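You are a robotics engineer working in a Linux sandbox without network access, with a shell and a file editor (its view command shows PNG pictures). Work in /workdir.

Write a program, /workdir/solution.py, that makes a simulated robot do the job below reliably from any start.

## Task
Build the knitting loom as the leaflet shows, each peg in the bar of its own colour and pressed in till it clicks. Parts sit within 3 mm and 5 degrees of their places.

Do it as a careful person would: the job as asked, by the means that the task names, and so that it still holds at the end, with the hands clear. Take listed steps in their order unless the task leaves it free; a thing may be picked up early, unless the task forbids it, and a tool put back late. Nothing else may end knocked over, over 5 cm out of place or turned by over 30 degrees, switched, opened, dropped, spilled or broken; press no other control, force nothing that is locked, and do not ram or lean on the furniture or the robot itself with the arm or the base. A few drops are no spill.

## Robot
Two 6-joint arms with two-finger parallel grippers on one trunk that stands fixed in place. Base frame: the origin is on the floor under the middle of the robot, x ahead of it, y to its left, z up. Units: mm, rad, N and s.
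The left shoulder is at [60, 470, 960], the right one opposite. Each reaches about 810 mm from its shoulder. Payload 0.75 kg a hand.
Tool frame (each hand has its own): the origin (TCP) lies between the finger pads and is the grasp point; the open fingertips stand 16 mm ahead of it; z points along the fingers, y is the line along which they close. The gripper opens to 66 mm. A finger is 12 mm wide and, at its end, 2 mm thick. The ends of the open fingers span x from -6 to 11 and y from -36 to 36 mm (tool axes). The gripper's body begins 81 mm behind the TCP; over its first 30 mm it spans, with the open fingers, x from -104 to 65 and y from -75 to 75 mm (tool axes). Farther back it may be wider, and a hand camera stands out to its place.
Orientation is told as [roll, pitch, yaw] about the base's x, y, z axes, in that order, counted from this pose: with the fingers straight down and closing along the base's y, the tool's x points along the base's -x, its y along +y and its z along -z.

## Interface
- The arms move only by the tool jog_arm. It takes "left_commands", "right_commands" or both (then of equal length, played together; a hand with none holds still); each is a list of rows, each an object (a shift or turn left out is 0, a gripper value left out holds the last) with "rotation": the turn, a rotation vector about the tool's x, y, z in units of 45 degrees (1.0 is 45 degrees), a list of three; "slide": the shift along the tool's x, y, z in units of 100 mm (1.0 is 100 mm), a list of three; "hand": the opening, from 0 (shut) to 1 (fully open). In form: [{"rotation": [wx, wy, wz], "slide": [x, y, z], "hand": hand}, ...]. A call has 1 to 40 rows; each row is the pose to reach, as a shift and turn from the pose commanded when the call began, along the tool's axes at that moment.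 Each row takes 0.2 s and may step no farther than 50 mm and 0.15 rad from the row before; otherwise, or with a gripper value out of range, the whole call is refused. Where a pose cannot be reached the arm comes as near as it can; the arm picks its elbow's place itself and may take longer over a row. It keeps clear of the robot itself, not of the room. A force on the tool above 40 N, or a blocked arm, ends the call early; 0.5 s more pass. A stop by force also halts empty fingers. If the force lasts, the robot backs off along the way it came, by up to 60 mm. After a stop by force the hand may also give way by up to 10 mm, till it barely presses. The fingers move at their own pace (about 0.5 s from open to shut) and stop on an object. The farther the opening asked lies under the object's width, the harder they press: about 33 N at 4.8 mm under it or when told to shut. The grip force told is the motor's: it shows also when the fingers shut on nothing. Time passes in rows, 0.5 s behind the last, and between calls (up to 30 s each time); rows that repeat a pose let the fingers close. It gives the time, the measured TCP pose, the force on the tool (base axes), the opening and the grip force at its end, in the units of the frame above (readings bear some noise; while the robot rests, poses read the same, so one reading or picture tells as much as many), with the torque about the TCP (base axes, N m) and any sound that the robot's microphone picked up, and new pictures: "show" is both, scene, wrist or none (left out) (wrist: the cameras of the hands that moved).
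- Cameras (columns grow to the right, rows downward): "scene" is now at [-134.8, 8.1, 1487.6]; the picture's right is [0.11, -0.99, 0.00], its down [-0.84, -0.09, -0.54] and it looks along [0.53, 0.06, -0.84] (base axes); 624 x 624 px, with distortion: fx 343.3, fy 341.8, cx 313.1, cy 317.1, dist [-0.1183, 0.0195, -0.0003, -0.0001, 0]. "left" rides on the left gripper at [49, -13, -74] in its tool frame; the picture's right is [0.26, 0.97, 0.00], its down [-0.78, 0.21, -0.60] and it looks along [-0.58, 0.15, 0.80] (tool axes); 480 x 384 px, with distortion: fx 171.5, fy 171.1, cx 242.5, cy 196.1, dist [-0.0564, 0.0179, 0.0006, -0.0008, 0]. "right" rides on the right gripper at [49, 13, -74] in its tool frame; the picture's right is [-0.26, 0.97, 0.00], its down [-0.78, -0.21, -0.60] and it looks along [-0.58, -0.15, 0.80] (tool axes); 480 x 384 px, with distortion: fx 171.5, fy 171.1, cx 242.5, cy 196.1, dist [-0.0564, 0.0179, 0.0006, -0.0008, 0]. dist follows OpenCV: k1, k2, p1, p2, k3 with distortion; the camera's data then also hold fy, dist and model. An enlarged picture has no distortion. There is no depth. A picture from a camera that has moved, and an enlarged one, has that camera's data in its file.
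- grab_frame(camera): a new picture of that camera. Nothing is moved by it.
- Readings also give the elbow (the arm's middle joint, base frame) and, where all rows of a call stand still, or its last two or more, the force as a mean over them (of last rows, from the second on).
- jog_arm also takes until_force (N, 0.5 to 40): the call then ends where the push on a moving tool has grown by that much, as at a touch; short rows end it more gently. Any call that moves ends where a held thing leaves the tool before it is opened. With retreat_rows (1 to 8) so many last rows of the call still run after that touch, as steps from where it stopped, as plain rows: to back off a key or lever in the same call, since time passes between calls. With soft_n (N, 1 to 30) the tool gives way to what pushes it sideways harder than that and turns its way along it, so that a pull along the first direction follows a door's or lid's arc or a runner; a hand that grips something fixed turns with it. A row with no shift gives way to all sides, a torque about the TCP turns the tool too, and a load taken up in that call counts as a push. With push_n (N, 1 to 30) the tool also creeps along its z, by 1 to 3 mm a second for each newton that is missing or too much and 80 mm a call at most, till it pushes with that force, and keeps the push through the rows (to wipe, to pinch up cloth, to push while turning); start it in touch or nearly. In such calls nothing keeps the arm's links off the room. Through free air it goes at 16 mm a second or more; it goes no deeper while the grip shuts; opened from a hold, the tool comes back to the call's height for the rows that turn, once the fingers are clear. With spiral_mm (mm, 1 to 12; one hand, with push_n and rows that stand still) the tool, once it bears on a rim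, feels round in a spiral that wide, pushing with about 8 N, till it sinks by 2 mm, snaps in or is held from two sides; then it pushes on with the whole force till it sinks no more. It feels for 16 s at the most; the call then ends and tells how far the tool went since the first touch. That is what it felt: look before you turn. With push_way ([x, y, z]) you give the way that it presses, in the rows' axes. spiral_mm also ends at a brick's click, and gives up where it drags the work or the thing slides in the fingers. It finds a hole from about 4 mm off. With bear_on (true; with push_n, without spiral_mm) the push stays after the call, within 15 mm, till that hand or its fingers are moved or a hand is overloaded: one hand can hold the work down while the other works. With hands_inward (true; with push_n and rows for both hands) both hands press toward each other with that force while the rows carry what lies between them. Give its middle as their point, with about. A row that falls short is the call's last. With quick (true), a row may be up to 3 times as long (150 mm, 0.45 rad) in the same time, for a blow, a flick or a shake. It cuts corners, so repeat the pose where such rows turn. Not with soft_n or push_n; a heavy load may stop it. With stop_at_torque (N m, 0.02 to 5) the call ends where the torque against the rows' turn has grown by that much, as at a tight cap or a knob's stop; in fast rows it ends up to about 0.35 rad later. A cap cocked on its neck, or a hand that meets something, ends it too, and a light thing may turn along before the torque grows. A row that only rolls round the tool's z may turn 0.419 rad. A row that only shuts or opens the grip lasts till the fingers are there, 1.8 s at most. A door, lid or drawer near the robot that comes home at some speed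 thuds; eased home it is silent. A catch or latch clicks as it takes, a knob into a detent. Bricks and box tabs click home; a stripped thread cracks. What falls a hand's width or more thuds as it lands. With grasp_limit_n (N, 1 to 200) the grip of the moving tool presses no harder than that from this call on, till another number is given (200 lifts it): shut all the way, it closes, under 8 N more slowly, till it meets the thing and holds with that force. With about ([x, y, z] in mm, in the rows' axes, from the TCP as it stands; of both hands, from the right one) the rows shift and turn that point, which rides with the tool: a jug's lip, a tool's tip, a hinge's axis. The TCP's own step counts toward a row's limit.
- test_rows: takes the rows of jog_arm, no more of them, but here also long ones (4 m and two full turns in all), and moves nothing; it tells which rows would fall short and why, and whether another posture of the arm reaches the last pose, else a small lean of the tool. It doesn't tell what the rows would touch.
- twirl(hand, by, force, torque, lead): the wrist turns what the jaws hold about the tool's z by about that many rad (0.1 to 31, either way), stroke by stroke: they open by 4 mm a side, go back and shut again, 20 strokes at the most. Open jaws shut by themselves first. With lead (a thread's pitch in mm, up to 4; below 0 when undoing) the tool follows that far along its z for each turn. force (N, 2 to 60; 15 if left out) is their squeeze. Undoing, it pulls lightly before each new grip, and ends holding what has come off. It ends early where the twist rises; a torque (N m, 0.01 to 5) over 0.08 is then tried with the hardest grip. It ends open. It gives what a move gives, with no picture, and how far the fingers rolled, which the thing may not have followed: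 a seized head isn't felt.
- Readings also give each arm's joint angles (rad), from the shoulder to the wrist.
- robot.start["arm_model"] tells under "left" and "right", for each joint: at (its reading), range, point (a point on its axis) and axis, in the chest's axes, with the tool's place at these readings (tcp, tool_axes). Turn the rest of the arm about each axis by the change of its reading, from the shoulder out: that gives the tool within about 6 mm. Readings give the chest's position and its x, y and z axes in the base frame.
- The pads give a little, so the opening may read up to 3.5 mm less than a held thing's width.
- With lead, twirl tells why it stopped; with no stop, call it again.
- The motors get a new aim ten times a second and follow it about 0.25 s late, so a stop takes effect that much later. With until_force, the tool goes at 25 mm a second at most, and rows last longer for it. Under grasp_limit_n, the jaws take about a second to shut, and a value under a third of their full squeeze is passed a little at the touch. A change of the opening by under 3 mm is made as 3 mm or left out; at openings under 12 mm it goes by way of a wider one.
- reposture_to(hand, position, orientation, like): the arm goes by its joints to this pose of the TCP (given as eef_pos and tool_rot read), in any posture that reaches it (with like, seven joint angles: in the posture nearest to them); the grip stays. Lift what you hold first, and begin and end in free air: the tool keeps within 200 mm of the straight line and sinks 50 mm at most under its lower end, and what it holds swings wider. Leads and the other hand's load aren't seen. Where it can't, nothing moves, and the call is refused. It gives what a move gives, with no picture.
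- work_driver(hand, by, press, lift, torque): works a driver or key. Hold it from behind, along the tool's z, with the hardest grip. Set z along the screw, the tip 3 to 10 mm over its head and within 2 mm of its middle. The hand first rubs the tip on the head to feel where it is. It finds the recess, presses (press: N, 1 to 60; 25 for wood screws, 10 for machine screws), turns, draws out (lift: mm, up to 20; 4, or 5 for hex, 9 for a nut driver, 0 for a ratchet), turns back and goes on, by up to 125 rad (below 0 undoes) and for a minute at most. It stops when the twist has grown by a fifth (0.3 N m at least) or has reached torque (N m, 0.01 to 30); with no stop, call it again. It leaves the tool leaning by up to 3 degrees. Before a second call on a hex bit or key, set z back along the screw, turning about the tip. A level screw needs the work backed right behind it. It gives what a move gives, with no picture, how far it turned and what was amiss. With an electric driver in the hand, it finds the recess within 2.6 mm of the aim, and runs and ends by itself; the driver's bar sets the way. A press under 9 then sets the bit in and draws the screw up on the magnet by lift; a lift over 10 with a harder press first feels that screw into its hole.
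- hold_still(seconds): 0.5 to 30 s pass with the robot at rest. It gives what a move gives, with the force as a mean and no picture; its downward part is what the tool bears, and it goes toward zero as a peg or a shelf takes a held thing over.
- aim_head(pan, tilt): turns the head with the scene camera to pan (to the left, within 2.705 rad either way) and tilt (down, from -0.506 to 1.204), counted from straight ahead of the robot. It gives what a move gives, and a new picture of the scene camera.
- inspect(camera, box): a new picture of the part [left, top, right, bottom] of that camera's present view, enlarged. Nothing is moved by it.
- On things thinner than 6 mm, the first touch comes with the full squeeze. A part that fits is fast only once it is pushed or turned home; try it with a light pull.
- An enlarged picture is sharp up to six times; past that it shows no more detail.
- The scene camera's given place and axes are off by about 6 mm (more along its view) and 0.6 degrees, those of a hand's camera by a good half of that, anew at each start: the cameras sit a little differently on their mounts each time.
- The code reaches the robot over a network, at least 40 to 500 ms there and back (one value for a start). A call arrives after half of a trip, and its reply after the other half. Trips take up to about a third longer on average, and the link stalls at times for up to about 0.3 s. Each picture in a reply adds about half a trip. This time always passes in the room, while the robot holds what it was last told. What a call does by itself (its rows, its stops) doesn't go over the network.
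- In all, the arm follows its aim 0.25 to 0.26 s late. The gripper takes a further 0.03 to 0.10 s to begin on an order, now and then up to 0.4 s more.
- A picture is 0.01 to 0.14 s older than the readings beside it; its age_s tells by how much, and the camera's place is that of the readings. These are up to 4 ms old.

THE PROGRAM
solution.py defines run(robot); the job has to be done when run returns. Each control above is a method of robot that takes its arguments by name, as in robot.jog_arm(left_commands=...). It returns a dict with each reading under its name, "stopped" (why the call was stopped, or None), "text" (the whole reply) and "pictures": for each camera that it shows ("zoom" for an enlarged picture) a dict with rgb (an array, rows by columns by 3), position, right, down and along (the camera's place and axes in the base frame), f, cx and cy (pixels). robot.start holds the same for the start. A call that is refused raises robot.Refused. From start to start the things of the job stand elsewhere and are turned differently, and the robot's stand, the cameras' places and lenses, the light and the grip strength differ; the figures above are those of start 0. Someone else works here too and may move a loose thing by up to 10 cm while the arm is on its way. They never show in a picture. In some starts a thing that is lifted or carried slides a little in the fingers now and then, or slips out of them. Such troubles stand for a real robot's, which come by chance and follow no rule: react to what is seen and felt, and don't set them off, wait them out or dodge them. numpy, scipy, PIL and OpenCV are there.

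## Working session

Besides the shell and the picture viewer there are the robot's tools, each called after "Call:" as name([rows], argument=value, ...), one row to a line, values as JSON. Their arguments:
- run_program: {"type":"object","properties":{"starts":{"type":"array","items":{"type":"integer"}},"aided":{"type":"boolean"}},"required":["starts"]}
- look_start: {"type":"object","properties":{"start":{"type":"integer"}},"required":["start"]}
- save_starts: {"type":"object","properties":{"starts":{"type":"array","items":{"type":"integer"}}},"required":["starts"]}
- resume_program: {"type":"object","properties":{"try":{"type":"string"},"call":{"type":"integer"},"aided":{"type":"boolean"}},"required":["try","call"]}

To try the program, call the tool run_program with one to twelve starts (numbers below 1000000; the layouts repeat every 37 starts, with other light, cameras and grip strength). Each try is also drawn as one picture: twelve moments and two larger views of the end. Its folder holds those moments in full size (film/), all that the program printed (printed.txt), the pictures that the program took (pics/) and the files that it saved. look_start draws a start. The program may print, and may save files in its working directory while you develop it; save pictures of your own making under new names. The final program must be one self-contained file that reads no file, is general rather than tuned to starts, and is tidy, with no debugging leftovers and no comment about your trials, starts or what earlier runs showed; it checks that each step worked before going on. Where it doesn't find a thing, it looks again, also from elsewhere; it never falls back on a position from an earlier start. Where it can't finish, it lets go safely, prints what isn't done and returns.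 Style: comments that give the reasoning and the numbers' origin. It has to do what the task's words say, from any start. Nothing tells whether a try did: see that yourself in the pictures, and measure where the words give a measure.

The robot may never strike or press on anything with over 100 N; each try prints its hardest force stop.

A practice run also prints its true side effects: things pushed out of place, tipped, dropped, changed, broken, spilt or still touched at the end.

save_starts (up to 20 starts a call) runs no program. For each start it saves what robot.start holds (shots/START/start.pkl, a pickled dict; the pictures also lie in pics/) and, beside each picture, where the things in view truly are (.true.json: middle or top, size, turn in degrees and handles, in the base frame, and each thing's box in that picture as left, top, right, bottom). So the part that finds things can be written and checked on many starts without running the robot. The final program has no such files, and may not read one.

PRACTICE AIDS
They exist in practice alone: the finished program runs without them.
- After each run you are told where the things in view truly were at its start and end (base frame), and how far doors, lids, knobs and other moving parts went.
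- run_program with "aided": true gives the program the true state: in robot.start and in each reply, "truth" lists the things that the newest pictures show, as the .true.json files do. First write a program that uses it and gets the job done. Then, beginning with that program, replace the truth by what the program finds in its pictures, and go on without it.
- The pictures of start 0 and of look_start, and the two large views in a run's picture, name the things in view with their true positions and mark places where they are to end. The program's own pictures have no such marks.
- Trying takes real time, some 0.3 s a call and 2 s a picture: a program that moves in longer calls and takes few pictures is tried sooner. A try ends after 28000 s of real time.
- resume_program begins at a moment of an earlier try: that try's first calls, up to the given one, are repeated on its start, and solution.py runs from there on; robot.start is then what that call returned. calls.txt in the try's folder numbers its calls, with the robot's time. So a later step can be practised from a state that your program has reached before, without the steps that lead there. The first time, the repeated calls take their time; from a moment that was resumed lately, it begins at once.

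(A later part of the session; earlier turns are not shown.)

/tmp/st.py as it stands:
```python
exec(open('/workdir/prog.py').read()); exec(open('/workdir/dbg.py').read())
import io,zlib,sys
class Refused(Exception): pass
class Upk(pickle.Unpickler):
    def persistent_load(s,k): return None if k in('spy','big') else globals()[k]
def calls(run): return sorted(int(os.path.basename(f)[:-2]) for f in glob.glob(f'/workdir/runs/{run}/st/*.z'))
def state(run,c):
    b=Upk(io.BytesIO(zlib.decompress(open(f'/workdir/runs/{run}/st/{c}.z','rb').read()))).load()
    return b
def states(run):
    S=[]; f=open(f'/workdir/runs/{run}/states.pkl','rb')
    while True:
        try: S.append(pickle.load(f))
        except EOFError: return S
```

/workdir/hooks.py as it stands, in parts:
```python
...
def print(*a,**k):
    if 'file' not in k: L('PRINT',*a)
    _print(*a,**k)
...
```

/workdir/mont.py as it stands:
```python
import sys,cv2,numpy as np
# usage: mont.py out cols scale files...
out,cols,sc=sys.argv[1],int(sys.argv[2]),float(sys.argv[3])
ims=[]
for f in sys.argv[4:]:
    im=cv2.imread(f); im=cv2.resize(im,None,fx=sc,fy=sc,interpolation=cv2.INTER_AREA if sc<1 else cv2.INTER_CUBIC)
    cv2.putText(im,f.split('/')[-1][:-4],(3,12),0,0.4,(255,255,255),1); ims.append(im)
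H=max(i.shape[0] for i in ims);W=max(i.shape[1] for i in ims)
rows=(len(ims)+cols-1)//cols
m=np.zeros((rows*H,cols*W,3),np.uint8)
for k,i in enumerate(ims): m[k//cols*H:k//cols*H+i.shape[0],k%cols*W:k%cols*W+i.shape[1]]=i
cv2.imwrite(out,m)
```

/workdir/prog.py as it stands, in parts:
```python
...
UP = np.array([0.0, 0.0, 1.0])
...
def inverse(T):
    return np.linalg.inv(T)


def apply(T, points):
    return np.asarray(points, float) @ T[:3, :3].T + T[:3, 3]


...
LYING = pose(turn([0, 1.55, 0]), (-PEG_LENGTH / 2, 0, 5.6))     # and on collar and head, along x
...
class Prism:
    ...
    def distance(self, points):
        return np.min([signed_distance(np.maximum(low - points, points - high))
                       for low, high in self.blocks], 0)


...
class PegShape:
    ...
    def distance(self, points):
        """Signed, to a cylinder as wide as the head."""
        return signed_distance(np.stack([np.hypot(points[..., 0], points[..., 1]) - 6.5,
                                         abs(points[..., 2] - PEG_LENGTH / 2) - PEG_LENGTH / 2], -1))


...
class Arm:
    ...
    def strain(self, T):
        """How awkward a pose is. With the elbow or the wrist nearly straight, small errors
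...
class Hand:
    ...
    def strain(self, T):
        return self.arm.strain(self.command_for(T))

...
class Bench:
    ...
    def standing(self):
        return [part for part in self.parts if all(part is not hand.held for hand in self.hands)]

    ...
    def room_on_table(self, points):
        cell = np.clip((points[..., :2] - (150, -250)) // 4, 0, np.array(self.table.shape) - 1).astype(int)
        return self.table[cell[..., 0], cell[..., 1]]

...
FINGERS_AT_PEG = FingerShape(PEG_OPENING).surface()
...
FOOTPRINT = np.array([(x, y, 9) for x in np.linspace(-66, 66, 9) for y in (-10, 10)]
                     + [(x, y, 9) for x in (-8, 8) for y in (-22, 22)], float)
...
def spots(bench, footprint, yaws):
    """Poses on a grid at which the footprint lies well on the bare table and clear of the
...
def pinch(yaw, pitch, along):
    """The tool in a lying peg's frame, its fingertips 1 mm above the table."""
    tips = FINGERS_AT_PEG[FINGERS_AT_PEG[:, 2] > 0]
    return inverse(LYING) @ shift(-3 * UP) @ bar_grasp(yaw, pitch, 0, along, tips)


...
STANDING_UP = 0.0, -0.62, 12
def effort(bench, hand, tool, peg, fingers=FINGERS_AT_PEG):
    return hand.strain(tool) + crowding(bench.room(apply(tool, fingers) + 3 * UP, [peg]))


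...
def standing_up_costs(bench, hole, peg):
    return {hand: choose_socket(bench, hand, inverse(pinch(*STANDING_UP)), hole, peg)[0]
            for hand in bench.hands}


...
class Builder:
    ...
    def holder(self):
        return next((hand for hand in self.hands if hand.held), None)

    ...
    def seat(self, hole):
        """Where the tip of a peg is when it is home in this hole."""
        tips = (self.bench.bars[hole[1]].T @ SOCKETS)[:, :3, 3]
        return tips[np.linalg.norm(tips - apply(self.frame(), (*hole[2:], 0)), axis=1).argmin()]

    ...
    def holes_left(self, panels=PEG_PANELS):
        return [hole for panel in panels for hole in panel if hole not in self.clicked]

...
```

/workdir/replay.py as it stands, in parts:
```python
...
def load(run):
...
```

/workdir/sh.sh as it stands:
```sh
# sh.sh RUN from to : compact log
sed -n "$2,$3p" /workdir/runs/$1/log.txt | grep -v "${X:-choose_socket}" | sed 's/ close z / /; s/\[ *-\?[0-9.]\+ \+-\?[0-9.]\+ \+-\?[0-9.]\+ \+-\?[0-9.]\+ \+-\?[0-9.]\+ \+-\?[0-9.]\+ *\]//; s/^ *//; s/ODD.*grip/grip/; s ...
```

```bash
cd /workdir && W=150 sh sh.sh 038_start113 380 404; echo ...; W=150 sh sh.sh 038_start113 545 598
```

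```text
v154 c432 r NO tealbarb 401:0.97 tealpegp 11:0.81 grip [15.1 0.3 35.7] [-22. -0. -53.]
v155 c433 r wide w OK tealbarb 774:0.92 tealpegp 27:0.60 grip [15.7 -0.1 34.3] [-23. 0. -52.]
v156 c434 r NO tealbarb 376:0.94 tealpegp 16:0.65 grip [15.7 -0.1 34.3] [-23. 0. -52.]
miss 0.61 h34.7 a1.8 F[1. 4. 3.] w0.0 lag[-0.5 -3.2 -8.1] 
v157 c436 r NO tealbarb 259:0.89 tealpegp 16:0.64 grip [15.7 -0.1 34.3] [-23. 0. -52.]
v158 c437 r wide w NO tealbarb 571:0.93 tealpegp 30:0.32 grip [15.7 -0.1 34.3] [-23. 0. -52.]
seek_held 98:0.18 [15.73 -0.08 34.25] x[-52.3 0.11 23.42] z[-23.42 0.06 -52.3 ] w0.0 (0.3s)
v159 c437 r FIRST w OK tealbarb 571:0.93 tealpegp 36:0.67 grip [18.2 0.1 35.6] [-26. 0. -51.]
v160 c438 r OK tealbarb 247:0.92 tealpegp 25:0.71 grip [17.9 0.2 35.6] [-25. 0. -51.]
miss 1.18 h16.0 a2.0 F[1. 4. 3.] w0.0 lag[-0.5 -3.1 -7.9] 
v161 c440 r NO tealbarb 293:0.92 tealpegp 13:0.71 grip [17.9 0.2 35.6] [-25. 0. -51.]
v162 c441 r wide w OK tealbarb 631:0.89 tealpegp 28:0.60 grip [18. -0.2 34.8] [-25. 0. -51.]
v163 c442 r NO tealbarb 293:0.92 tealpegp 18:0.46 grip [18. -0.2 34.8] [-25. 0. -51.]
miss 0.73 h20.1 a0.1 F[2. 5. 3.] w0.0 lag[-0.3 -3.5 -7.9] 
v164 c444 r OK tealbarb 246:0.87 grip [17.9 -0.3 34.3] [-25. 0. -51.]
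miss 0.51 h6.4 a0.1 F[0. 2. 3.] w0.0 lag[-0.3 -3.5 -7.9] 
press 16 F[ -2.6 -11.3 14.3] (5.9s)
press 23 F[ 2.3 3.9 24.3] (6.0s)
press 30 F[ 2. 1.9 27.5] (5.3s)
PRINT Looking again: the teal peg did not click.
survey c450 t815
v165 c452 h wide z OK tealbarb 1439:0.87 racka 990:0.93 pinkpegp 185:0.81 
fit_peg p5 c452 40 teal peg True [337.55 75.34 750.58] axis [ 0.38 -0.88 0.27] host None perched True 154:0.60 TRUE [([348.0, 73.0, 746.0], -148.0, 89
v166 c452 h OK tealbarb 1385:0.89 racka 990:0.92 pinkpegp 185:0.77 tealpegp 159:0.56 
v167 c453 h OK tealbarb 1340:0.91 racka 478:0.84 pinkpegp 183:0.96 tealpegp 154:0.65 
...
v222 c610 l OK pinkpegp 177:0.96 
miss 2.96 h25.3 a0.9 F[ 3. -4. 5.] w27.6 lag[-5.4 5.6 -8. ] 
v223 c612 l OK pinkpegp 182:0.99 
miss 2.14 h28.2 a0.9 F[ 5. -4. 6.] w27.6 lag[-6.3 5.6 -9.1] 
v224 c614 l OK pinkpegp 179:0.98 
miss 2.41 h28.2 a0.5 F[ 5. -3. 6.] w27.6 lag[ -7.5 5.8 -10. ] 
v225 c616 l OK pinkpegp 179:0.97 
miss 2.35 h34.2 a0.2 F[ 4. -4. 6.] w27.6 lag[ -8.6 6.2 -14.2] 
v226 c618 l OK pinkpegp 172:0.94 
miss 3.42 h34.3 a0.1 F[ 4. -5. 5.] w27.6 lag[ -9.7 7.7 -18.3] 
v227 c620 l OK pinkpegp 174:0.94 
miss 2.89 h33.8 a0.1 F[ 4. -2. 3.] w27.6 lag[-10.8 8.7 -22.3] 
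v228 c622 l OK pinkpegp 170:0.95 
miss 3.54 h37.2 a0.3 F[ 5. -4. 4.] w27.6 lag[-12. 9.9 -27.8] 
v229 c624 l OK pinkpegp 173:0.97 
miss 3.18 h33.2 a0.2 F[ 5. -4. 6.] w27.6 lag[-13.1 11. -31.3] 
PRINT Looking again: the arm falls short.
survey c625 t1150
v230 c628 h wide z OK tealbarb 1612:0.85 racka 888:0.89 pinkpegp 181:0.93 
v231 c629 h OK tealbarb 1542:0.89 racka 489:0.74 pinkpegp 176:0.95 
check_pegs 0.5/0.85 -0.1/0.87 0.0/0.81 -0.2/0.80 0.1/0.83 0.1/0.83 -0.1/0.82 
pick_peg c629 t1158 (2, 2, -15.0, -45.0)
examine c629 t1158 pink peg
locate (4.6s)
v232 c634 l wide w OK 
fit_peg p10 c635 3 pink peg True [331.49 188.17 745.6 ] axis [-0.72 -0.7 0.02] host None perched False 182:0.56 TRUE [([338.0, 188.0, 746.0], -42.0, 8
choose_pinch left tilt 0.93 open 27 z[ 0.53 0.24 -0.81] strain 0.0 effort 0.2 (0.4s)
v233 c638 l wide w OK pinkpegp 159:0.94 
v234 c640 l OK pinkpegp 181:0.99 
miss 2.60 h27.7 a1.0 F[ 4. -4. 5.] w27.6 lag[ 1.4 -0.6 2. ] 
v235 c642 l OK pinkpegp 182:0.99 
miss 2.25 h29.2 a0.8 F[ 6. -4. 6.] w27.6 lag[ 0.2 -0.8 0.3] 
v236 c644 l OK pinkpegp 171:0.97 
miss 3.16 h33.2 a0.2 F[ 5. -4. 5.] w27.6 lag[-0.8 0.4 -3.1] 
v237 c646 l OK pinkpegp 176:0.96 
miss 2.64 h32.9 a0.3 F[ 6. -4. 4.] w27.6 lag[-1.9 1.3 -6.6] 
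v238 c648 l OK pinkpegp 179:0.96 
miss 2.49 h32.8 a0.4 F[ 5. -4. 3.] w27.6 lag[ -3. 1.9 -10. ] 
v239 c650 l OK pinkpegp 174:0.97 
miss 2.99 h33.2 a0.4 F[ 4. -4. 5.] w27.6 lag[ -4.2 2.7 -13.6] 
v240 c652 l OK pinkpegp 179:0.97 
miss 2.12 h31.8 a0.3 F[ 6. -4. 5.] w27.6 lag[ -5.3 3. -16.6] 
v241 c654 l OK pinkpegp 178:0.95 
miss 2.67 h30.3 a0.1 F[ 6. -4. 6.] w27.6 lag[ -6.5 3.8 -18.6] 
v242 c656 l OK pinkpegp 172:0.96 
miss 3.25 h36.3 a0.1 F[ 5. -4. 5.] w27.6 lag[ -7.3 5.2 -23.8] 
v243 c658 l OK pinkpegp 173:0.98 
miss 3.13 h35.3 a0.1 F[ 5. -4. 4.] w27.6 lag[ -8.5 6.4 -28.5] 
PRINT Looking again: the hand does not settle.
survey c658 t1210
v244 c661 h wide z OK tealbarb 1614:0.85 racka 886:0.87 pinkpegp 180:0.95 
v245 c662 h OK tealbarb 1537:0.90 racka 489:0.78 pinkpegp 176:0.95 
```

```bash
cd /workdir && W=170 sh sh.sh 038_start124 340 362; echo ...; W=170 sh sh.sh 038_start124 470 497
```

```text
choose_peg_aside [282.1 -22.93 745.6 ] axis [ 0.92 -0.38 0.02] (1.2s)
lay c385 t656 right
v133 c388 r wide w OK tealpegp 61:0.98 grip [-19.1 0.3 19.6] [ 52. -0. -24.]
v134 c390 r wide w OK tealpegp 35:0.87 grip [-19.3 0.4 19.7] [ 52. -0. -24.]
miss 1.93 h5.8 a0.4 F[1. 2. 3.] w8.6 lag[-1.3 -4.4 -7.1] 
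v135 c392 r wide w OK tealpegp 34:0.91 grip [-19.2 0.5 19.6] [ 52. -1. -23.]
miss 1.23 h4.4 a0.5 F[ 6. 5. 13.] w8.6 lag[-1.3 -4.4 -7.1] 
v136 c395 r wide w OK tealpegp 34:0.92 grip [-19.2 0.5 19.5] [ 52. -1. -24.]
miss 0.62 h5.8 a0.2 F[2. 3. 4.] w8.6 lag[-1.6 -4.5 -7.1] 
v137 c397 r wide w OK tealpegp 38:0.93 grip [-19.2 0.5 19.5] [ 52. -1. -24.]
miss 0.64 h3.6 a0.1 F[0. 0. 8.] w8.6 lag[-1.6 -4.5 -7.1] 
v138 c400 r wide w OK tealpegp 41:0.96 grip [-19.1 0.5 19.3] [ 52. -1. -24.]
miss 0.69 h5.7 a0.1 F[2. 2. 2.] w8.6 lag[-1.3 -4.3 -7.1] 
v139 c402 r wide w OK tealpegp 32:0.91 grip [-19.1 0.5 19.4] [ 52. -1. -24.]
miss 1.21 h3.2 a0.3 F[-2. -3. 8.] w8.6 lag[-1.3 -4.3 -7.1] 
TEXT 403 jog_arm stopped in row 1 (right hand): the force on the tool passed its limit at 40 N (the readings are from after the stop); the commanded pose is now the measu
KEYS {'stops so far': '1, the hardest at 40 N', 'stopped in row 1 (right hand)': 'the force on the tool passed its limit at 40 N (the readings are from after the '}
PRINT Looking again: stopped in row 1 (right hand): the force on the tool passed its limit at 40 N (the readings are from after the stop); the commanded pose is now the m
survey c403 t684
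v140 c406 h wide z OK tealbarb 1410:0.90 racka 1118:0.81 tealpegp 188:0.63 
v141 c407 h OK tealbarb 1303:0.90 racka 270:0.89 tealpegp 185:0.97 
check_pegs 0.0/0.86 0.1/0.78 -0.0/0.90 -0.2/0.83 0.8/0.56 
...
miss 1.80 h6.4 a0.6 F[ 0. 1. -0.] w11.3 lag[-2.8 -6.8 -9.8] 
v184 c521 r wide w OK tealpegp 76:0.98 grip [ 37.1 2.4 -11. ] [-48. -3. 32.]
miss 1.61 h5.8 a1.1 F[-1. -1. 7.] w11.3 lag[-2.8 -6.8 -9.8] 
v185 c524 r wide w OK tealpegp 77:0.95 grip [ 37.1 2.4 -11. ] [-48. -3. 32.]
miss 1.18 h7.0 a0.6 F[0. 0. 1.] w11.3 lag[ -2.4 -7.3 -10.1] 
v186 c526 r wide w OK tealpegp 68:0.93 grip [ 36.5 2.4 -12. ] [-47. -3. 33.]
miss 1.63 h6.1 a1.5 F[-4. -3. 10.] w11.3 lag[ -2.4 -7.3 -10.1] 
v187 c529 r wide w OK tealpegp 122:0.91 grip [ 36.4 2.2 -11.3] [-47. -3. 33.]
miss 5.15 h34.4 a0.5 F[ 2. 2. -3.] w11.3 lag[ -3.9 -9.1 -24.5] 
PRINT Looking again: the arm falls short.
survey c530 t924
v188 c534 h wide z OK tealbarb 1413:0.90 racka 1118:0.79 
v189 c535 h OK tealbarb 1295:0.92 racka 296:0.89 
check_pegs 0.0/0.72 0.1/0.83 -0.1/0.95 -0.2/0.84 0.7/0.59 
choose_peg_aside [474.93 42.1 745.6 ] axis [0.38 0.92 0.02] (1.5s)
lay c535 t932 right
PRINT Looking again: the hand's camera knows nothing that it sees.
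survey c537 t938
v190 c540 h wide z OK tealbarb 1415:0.90 racka 1117:0.81 
v191 c541 h OK tealbarb 1293:0.92 racka 299:0.90 
check_pegs 0.0/0.74 0.1/0.85 -0.1/0.92 -0.2/0.82 0.7/0.62 
choose_peg_aside [275.24 143.24 745.6 ] axis [0.71 0.71 0.02] (1.5s)
```

```bash
cd /workdir && for r in 034_start76 038_start114; do echo $r; grep -n "^pick_bar\|^lay\|PRINT\|DROP\|TEXT.*jog_arm" runs/$r/log.txt | head -24 | cut -c1-200; done; grep -l "left the\|leaves the\|no longer" runs/0*/log.txt | tr '\n' ' '
```

```text
034_start76
13:pick_bar c9 t10 yellow bar
15:DROPS [np.int64(1)] [np.int64(4), np.int64(12)]
24:lay c21 t36 left
25:DROP yellow bar f 0.49 [325.59 126.83 799.89] c 22
29:PRINT Looking again: cannot make out the yellow bar.
31:PRINT The yellow bar has slipped out of the fingers.
37:pick_bar c32 t55 yellow bar
47:lay c44 t76 left
56:pick_bar c56 t96 pink bar
65:lay c66 t112 left
74:pick_bar c78 t131 teal bar
81:   TEXT 87 jog_arm stopped in row 7 (left hand): the held thing left the tool; the commanded pose is now the measured one
83:PRINT Looking again: stopped in row 7 (left hand): the held thing left the tool; the commanded pose is now the measured one.
85:PRINT The teal bar has slipped out of the fingers.
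91:pick_bar c92 t157 teal bar
100:lay c104 t178 left
109:pick_bar c116 t197 pink bar
117:lay c126 t214 left
129:pick_bar c141 t237 yellow bar
137:lay c151 t254 left
159:pick_bar c172 t283 purple bar
167:lay c182 t301 left
226:   TEXT 243 jog_arm heard: snap
249:   TEXT 270 jog_arm heard: snap
038_start114
12:pick_bar c6 t8 yellow bar
14:DROPS [] [np.int64(2), np.int64(7), np.int64(10)]
23:lay c18 t36 left
32:pick_bar c30 t56 teal bar
40:lay c40 t74 left
49:pick_bar c52 t96 pink bar
57:lay c62 t114 left
73:pick_bar c82 t146 yellow bar
81:lay c92 t164 left
111:PRINT Looking again: the yellow bar does not go into its place.
116:lay c124 t211 left
165:PRINT Looking again: the yellow bar does not go into its place.
171:lay c173 t290 left
182:pick_bar c188 t316 pink bar
190:lay c198 t335 left
206:pick_bar c217 t366 yellow bar
213:   TEXT 226 jog_arm stopped in row 6 (left hand): the held thing left the tool; the commanded pose is now the measured one
215:PRINT Looking again: stopped in row 6 (left hand): the held thing left the tool; the commanded pose is now the measured one.
217:PRINT The yellow bar has slipped out of the fingers.
223:pick_bar c232 t394 yellow bar
232:lay c244 t416 left
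252:pick_bar c263 t444 purple bar
261:lay c273 t464 left
271:pick_bar c286 t486 purple bar
runs/034_start76/log.txt runs/038_start114/log.txt # Notes
```

```bash
cd /workdir && cat runs/03[3-8]*/log.txt | grep -o "lag\[.*\]" | sed 's/lag\[//; s/\]//' | awk '{print int($3)}' | sort -n | uniq -c | awk '{printf "%s:%s ",$2,$1}'; echo; for s in 116 117 118 119 120 129; do echo == $s; grep "fit_peg\|choose_pinch\|choose_peg_aside\|PRINT" runs/038_start$s/log.txt | tail -22 | head -7 | sed 's/^ *//; s/  */ /g' | cut -c1-190; done; python3 mont.py m.png 3 0.62 $(for s in 116 117 118 119 120 129; do ls runs/038_start$s/v*.jpg | tail -1; done)
```

```text
-925:1 -918:1 -908:1 -817:1 -695:1 -577:1 -556:1 -543:1 -530:1 -517:1 -504:1 -491:1 -485:1 -477:1 -474:1 -464:1 -451:1 -438:1 -428:1 -411:1 -408:1 -403:1 -399:1 -396:1 -392:2 -387:1 -382:1 -378:1 -373:1 -368:1 -361:1 -357:1 -356:1 -355:1 -354:1 -350:1 -345:1 -341:1 -337:1 -332:1 -328:1 -325:1 -310:1 -306:1 -305:1 -302:1 -298:1 -294:1 -291:1 -287:1 -283:1 -279:1 -275:1 -271:5 -270:4 -269:2 -268:3 -267:5 -266:1 -265:1 -264:1 -263:1 -261:1 -256:1 -255:2 -251:1 -247:1 -246:1 -241:1 -239:1 -235:1 -231:1 -229:1 -224:1 -223:1 -217:1 -216:1 -212:1 -208:1 -207:1 -203:1 -200:1 -197:1 -193:1 -189:1 -188:1 -183:1 -182:2 -180:1 -177:1 -176:1 -170:1 -169:1 -164:1 -158:1 -156:1 -152:1 -146:1 -143:1 -139:1 -136:1 -131:1 -130:1 -124:1 -120:1 -118:1 -113:1 -109:2 -108:1 -107:1 -102:1 -100:2 -99:1 -95:1 -92:1 -91:1 -87:1 -83:3 -82:4 -79:1 -78:1 -77:1 -76:2 -74:1 -73:1 -72:1 -69:1 -68:1 -64:1 -63:1 -60:2 -55:1 -54:1 -51:1 -50:10 -49:13 -48:5 -47:4 -46:3 -45:2 -42:1 -41:2 -36:1 -34:1 -33:1 -32:3 -31:5 -29:1 -28:1 -27:4 -26:4 -25:4 -24:3 -23:1 -22:3 -20:1 -18:3 -17:1 -16:1 -14:1 -13:2 -11:3 -10:25 -9:221 -8:771 -7:1220 -6:939 -5:348 -4:64 -3:22 -2:10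 -1:10 0:21 1:38 2:42 3:37 4:17 5:40 6:42 7:22 8:28 9:25 10:9 12:1 15:2 16:3 17:2 
== 116
PRINT Looking again: cannot make out the teal peg.
PRINT The teal peg has slipped out of the fingers.
fit_peg p1 c259 61 teal peg True [428.06 -31.86 745.6 ] axis [-1. 0.04 0.02] host None perched False 146:0.85 TRUE [([434.0, -31.0, 746.0], -79.0, 89)]
fit_peg p2 c368 15 teal peg True [426.02 -30.08 745.6 ] axis [-1. 0.02 0.02] host None perched False 141:0.51 TRUE [([434.0, -31.0, 746.0], -79.0, 89)]
PRINT Looking again: the teal peg is out of reach.
fit_peg p3 c377 15 teal peg True [424.95 -31.08 745.6 ] axis [-1. 0.03 0.02] host None perched False 86:0.89 TRUE [([434.0, -31.0, 746.0], -79.0, 89)]
PRINT Looking again: the teal peg is out of reach.
== 117
PRINT Looking again: the yellow bar does not go into its place.
PRINT Looking again: cannot make out the pink peg.
PRINT The pink peg has slipped out of the fingers.
fit_peg p1 c374 30 pink peg True [448.06 -84.14 768.66] axis [-0.61 0.72 0.32] host None perched True 123:0.74 TRUE [([464.0, -90.0, 766.0], -153.0, 89)]
PRINT Looking again: cannot make out the pink peg.
PRINT The pink peg has slipped out of the fingers.
fit_peg p2 c425 18 pink peg True [313.73 -85.36 745.6 ] axis [-0.24 -0.97 0.02] host None perched False 182:0.80 TRUE [([327.0, -89.0, 746.0], -14.0, 89)]
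== 118
PRINT Looking again: the fingers do not get down round the teal peg.
fit_peg p6 c416 3 teal peg True [505.94 220.82 745.6 ] axis [-0.71 -0.7 0.02] host None perched False 175:0.40 TRUE [([503.0, 219.0, 746.0], 135.0, 89)]
choose_pinch left tilt 0.93 open 21 z[ 0.41 0.41 -0.81] strain 0.0 effort 0.2 (0.3s)
PRINT Looking again: the fingers do not get down round the teal peg.
fit_peg p7 c433 3 teal peg False [504.5 220.63 745.6 ] axis [-0.71 -0.71 0.02] host None perched False 161:0.06 TRUE [([503.0, 219.0, 746.0], 135.0, 89)]
PRINT Looking again: cannot make out how the teal peg lies.
fit_peg p8 c442 3 teal peg True [505.07 222.07 745.6 ] axis [-0.71 -0.71 0.02] host None perched False 180:0.50 TRUE [([503.0, 219.0, 746.0], 135.0, 89)]
== 119
PRINT Looking again: cannot make out the yellow bar.
PRINT Looking again: cannot make out the teal peg.
PRINT The teal peg has slipped out of the fingers.
fit_peg p1 c168 32 teal peg True [419.37 95.2 759.05] axis [ 0.43 -0.67 -0.61] host None perched True 177:0.72 TRUE [([419.0, 98.0, 758.0], 37.0, 127)]
fit_peg p2 c175 15 teal peg True [419.43 96.18 759.12] axis [ 0.44 -0.66 -0.61] host None perched True 156:0.95 TRUE [([419.0, 98.0, 758.0], 37.0, 127)]
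choose_pinch left tilt 2.54 open 34 z[-0.36 -0.44 -0.82] strain 0.0 effort 11.4 (0.4s)
PRINT Looking again: no way to stand the teal peg up.
== 120
fit_peg p3 c569 27 pink peg True [412.36 20.94 751.2 ] axis [-1. 0.02 -0.05] host None perched True 182:0.73 TRUE [([412.0, 16.0, 746.0], -91.0, 89)]
fit_peg p4 c684 3 pink peg True [416.69 20.34 745.6 ] axis [-1. 0.03 0.02] host None perched False 164:0.62 TRUE [([412.0, 16.0, 746.0], -91.0, 89)]
choose_pinch left tilt -0.95 open 21 z[ 0.56 -0.02 -0.82] strain 0.0 effort 17.8 (0.8s)
choose_peg_aside [294.93 150.1 745.6 ] axis [0.38 0.92 0.02] (1.6s)
PRINT Looking again: cannot make out the pink peg.
PRINT The pink peg has slipped out of the fingers.
fit_peg p5 c708 43 pink peg True [324.86 118.99 749.68] axis [0.07 1. 0.04] host None perched True 163:0.67 TRUE [([327.0, 117.0, 746.0], -7.0, 89)]
== 129
fit_peg p8 c561 3 pink peg True [352.08 196.17 745.6 ] axis [-0.93 -0.37 0.02] host None perched False 183:0.83 TRUE [([349.0, 189.0, 746.0], 110.0, 89)]
choose_pinch left tilt -1.55 open 21 z[ 0. 0. -1.] strain 0.0 effort 0.2 (0.3s)
choose_peg_aside [409.07 229.9 745.6 ] axis [-0.38 -0.92 0.02] (1.4s)
fit_peg p9 c594 3 pink peg True [400.23 209.87 745.6 ] axis [-0.39 -0.92 0.02] host None perched False 183:0.70 TRUE [([397.0, 202.0, 746.0], 156.0, 89)]
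choose_pinch left tilt 0.93 open 21 z[ 0.22 0.54 -0.81] strain 0.0 effort 1.4 
fit_peg p10 c666 15 pink peg True [495.03 -29.96 745.6 ] axis [-1. 0.03 0.02] host None perched False 107:0.79 TRUE [([490.0, -39.0, 746.0], 86.0, 89)]
PRINT Looking again: the pink peg is out of reach.
```

View /workdir/m.png

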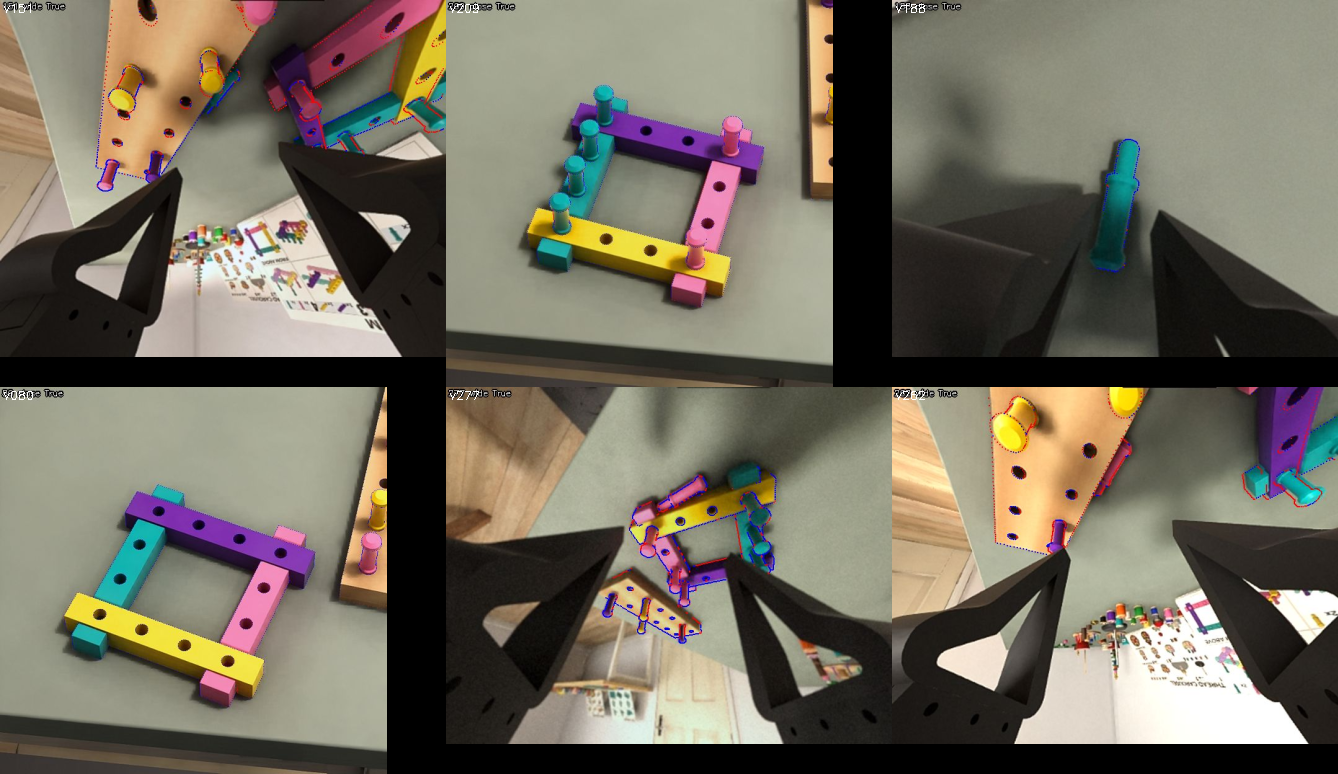

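```bash
cd /workdir && n=$(grep -n "do not get down" runs/038_start118/log.txt | head -2 | tail -1 | cut -d: -f1); W=150 sh sh.sh 038_start118 $((n-14)) $n; grep -c . runs/038_start118/log.txt; n=$(grep -n "do not get down" runs/038_start118/log.txt | tail -1 | cut -d: -f1); W=150 sh sh.sh 038_start118 $((n-9)) $n; n=$(grep -n "no way to" runs/038_start117/log.txt | head -1 | cut -d: -f1); X=xxx W=150 sh sh.sh 038_start117 $((n-12)) $n
```

```text
check_pegs 0.2/0.70 -0.1/0.76 0.8/0.75 1.4/0.50 0.2/0.84 
pick_peg c410 t825 (1, 1, -15.0, 45.0)
examine c410 t825 teal peg
locate (2.9s)
v150 c415 l wide w OK 
fit_peg p6 c416 3 teal peg True [505.94 220.82 745.6 ] axis [-0.71 -0.7 0.02] host None perched False 175:0.40 TRUE [([503.0, 219.0, 746.0], 135.0, 89
choose_pinch left tilt 0.93 open 21 z[ 0.41 0.41 -0.81] strain 0.0 effort 0.2 (0.3s)
v151 c419 l wide w OK tealpegp 112:0.93 
v152 c421 l OK tealpegp 171:0.96 
miss 1.16 h26.0 a0.2 F[ 1. -3. 3.] w20.8 lag[-2.8 0.8 -7.7] 
v153 c423 l OK tealpegp 131:0.97 
miss 6.37 h18.5 a1.9 F[-9. 9. 24.] w20.8 lag[-2.8 0.8 -7.7] 
PRINT Looking again: the fingers do not get down round the teal peg.
494
fit_peg p12 c514 3 teal peg True [502.17 225.72 745.6 ] axis [-0.7 -0.71 0.02] host None perched False 172:0.50 TRUE [([503.0, 219.0, 746.0], 135.0, 8
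choose_pinch left tilt 0.93 open 21 z[ 0.41 0.41 -0.81] strain 0.0 effort 0.2 (0.4s)
v186 c517 l wide w OK tealpegp 110:0.96 
v187 c519 l OK tealpegp 174:0.96 
miss 0.63 h25.6 a0.4 F[ 2. -2. 3.] w21.2 lag[-2.9 1.3 -7.8] 
v188 c521 l OK tealpegp 132:0.94 
miss 2.40 h8.7 a1.0 F[-7. 8. 16.] w21.2 lag[-2.9 1.3 -7.8] 
PRINT Looking again: the fingers do not get down round the teal peg.
v191 c524 r OK pinkpegp 184:0.99 
miss 2.20 h21.6 a0.3 F[1. 2. 3.] w20.9 lag[-1.2 -4.1 -7.9] 
v192 c526 r OK pinkpegp 185:0.98 
miss 1.35 h24.7 a0.2 F[-0. 2. 2.] w20.9 lag[-1.3 -3.5 -7.3] 
v193 c528 r OK pinkpegp 184:0.97 
miss 0.85 h26.4 a0.5 F[1. 3. 3.] w20.9 lag[-1. -3.6 -7.6] 
v194 c530 r OK pinkpegp 177:0.97 
miss 1.25 h-1.5 a0.7 F[-1. -1. 3.] w20.9 lag[-1. -3.6 -7.6] 
v195 c533 r OK pinkpegp 83:0.98 grip [-23.3 -0.1 9.7] [57. 0. -1.]
choose_socket right tilt -1.56 cost inf None 
choose_socket left tilt 0.93 cost 1.0 [-90. 19.] 
choose_socket right tilt 0.93 cost 0.7 [ 90. -19.] 
PRINT Looking again: no way to stand the pink peg up.
```

```bash
cd /workdir && cat > /tmp/a5.py <<'E'
exec(open('/tmp/st.py').read())
for run in('038_start117','038_start119'):
    b=state(run,calls(run)[-1]); bench=b.bench; hand=b.holder(); peg=hand.held
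    hole=[h for h in b.holes_left() if h[0]==peg.colour][0]; hole=b.seat(hole)
    grasp = pinch(*STANDING_UP)
    poses, points = spots(bench, FOOTPRINT * 0.4, np.arange(16) * np.pi / 8)
    room = np.min([part.distance(points).min(1) for part in bench.standing()], 0)
    poses = poses[(room > 22) & (bench.room_on_table(points).min(1) > 30)]
    print(run,hand.side,len(poses),standing_up_costs(bench,hole,peg).values(),hand.grip.round(2), 'lag',hand.lag,'err',hand.error)
    R=[]
    for T in bench.dice.permutation(poses)[:1500]@LYING:
        t=T@inverse(hand.grip)
        R.append([T[0,3],T[1,3],hand.strain(t),bench.room(apply(t,FINGERS_AT_PEG)+3*UP,[peg])]+[effort(bench,h,T@grasp,peg) for h in bench.hands])
    R=np.array(R); print((R[:,2]<10).sum(),np.percentile(R[:,3],[0,50,100]),(R[:,4]<10).sum(),(R[:,5]<10).sum(),((R[:,2]<10)&(R[:,4:].min(1)<10)).sum())
E
python3 /tmp/a5.py
```

```text
038_start117 right 5682 dict_values([np.float64(1.1033917204878003), np.float64(0.9072966471798403)]) [[  0.01   0.01   1.   -23.31]
 [  0.    -1.     0.01  -0.12]
 [  1.     0.    -0.01   9.73]
 [  0.     0.     0.     1.  ]] lag [-0.98 -3.65 -7.55 -0.01  0.01  0.  ] err [-14.31   6.62  -2.61   0.02  -0.01  -0.01]
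23 [-14.98   2.56   2.56] 66 1 0
038_start119 left 4588 dict_values([np.float64(1.45966650873368), np.float64(1.549790171127211)]) [[  0.9    0.02  -0.43  15.86]
 [ -0.02   1.     0.01  -0.79]
 [  0.43  -0.     0.9  -16.89]
 [  0.     0.     0.     1.  ]] lag [-1.65  2.15 -8.23  0.01  0.01  0.  ] err [ 0.97  0.09 -1.54  0.01  0.   -0.03]
124 [-103.69  -10.95  -10.95] 100 3 11
```

```bash
cd /workdir && python3 - <<'E'
import pickle,glob,numpy as np
f=sorted(glob.glob('shots/*/start.pkl'))[0]; s=pickle.load(open(f,'rb'))
for side in('left','right'):
    m=s['arm_model'][side]; print(side,m['at'],m['range'],m['axis'])
E
cat /tmp/plan.py | head -30
```

```text
left [0.88977, 0.20822, 0.0, 1.38562, -0.00122, 1.55998, 0.88767] [[-3.05433, 3.05433], [-1.81514, 1.22173], [0.0, 0.0], [0.03491, 3.10669], [-3.05433, 3.05433], [-1.8326, 2.19911], [-3.05433, 3.05433]] [[0.0, 0.0, -1.0], [0.777, 0.6295, 0.0], [0.0, 0.0, 0.0], [0.777, 0.6295, 0.0], [-0.6294, 0.7768, 0.0231], [0.777, 0.6295, 0.0012], [0.0068, -0.0103, 0.9999]]
right [0.89082, 0.21276, 0.0, 1.35246, 0.00035, 1.58877, 0.88837] [[-3.05433, 3.05433], [-1.81514, 1.22173], [0.0, 0.0], [0.03491, 3.10669], [-3.05433, 3.05433], [-1.8326, 2.19911], [-3.05433, 3.05433]] [[0.0, 0.0, 1.0], [-0.7776, 0.6287, 0.0], [0.0, 0.0, 0.0], [-0.7776, 0.6287, 0.0], [0.6287, 0.7776, 0.0056], [-0.7776, 0.6287, 0.0004], [-0.0081, -0.0094, -0.9999]]
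exec(open('/workdir/prog.py').read()); exec(open('/workdir/dbg.py').read())
import io,zlib,sys
class Refused(Exception): pass
class Upk(pickle.Unpickler):
    def persistent_load(s,k): return None if k in('spy','big') else globals()[k]
def state(run,k):
    fs=sorted(glob.glob(f'/workdir/runs/{run}/st/*.z'),key=lambda f:int(os.path.basename(f)[:-2]))
    b=Upk(io.BytesIO(zlib.decompress(open(fs[k],'rb').read()))).load()
    for p in b.bench.parts: p.__dict__.setdefault('perched',False)
    b.__dict__.pop('placed',0); b.bench.__dict__.setdefault('left',210)
    return b
rng=np.random.default_rng(1)
for run in('033_start0','033_start17','033_start10','033_start44'):
  for k in(-12,-9,-5,-1):
    b=state(run,k); B=b.bench
    for h in B.hands: h.error*=0
    holes=next(filter(None,(b.holes_left([p]) for p in PEG_PANELS))); hole=max(holes,key=lambda hole:np.linalg.norm(b.seat(hole)-b.hands[1].arm.shoulder))
    peg=[p for p in B.pegs if p.colour==hole[0] and p.host is B.rack][0]; peg.host=None
    out=[]
    for i in range(3):
        while True:
            peg.T=flat(rng.uniform(290,600),rng.uniform(-110,200),rng.uniform(0,7))@LYING
            if min(o.distance(apply(peg.T,np.outer([0,15,30,47],UP))).min() for o in B.parts if o is not peg)>6: break
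        t=time.time()
        try:
            hand,grasp,op=choose_pinch(B,peg,b.seat(hole)); s='%s t%.1f e%.0f'%(hand.side[0],tilt_of(inverse(grasp)),effort(B,hand,peg.T@grasp,peg,FingerShape(op).surface()))
            hand.held,hand.grip=peg,squared(inverse(grasp)); c,slot=choose_socket(B,hand,hand.grip,b.seat(hole),peg); s+=' c%.0f'%c
            if c>16:
                T=choose_peg_aside(B,hand,b.seat(hole)); s+=' >%s'%T[:2,3].round(); peg.T=T; hand.held=None
                hand,grasp,op=choose_pinch(B,peg,b.seat(hole)); s+=' %s t%.1f e%.0f'%(hand.side[0],tilt_of(inverse(grasp)),effort(B,hand,peg.T@grasp,peg))
```

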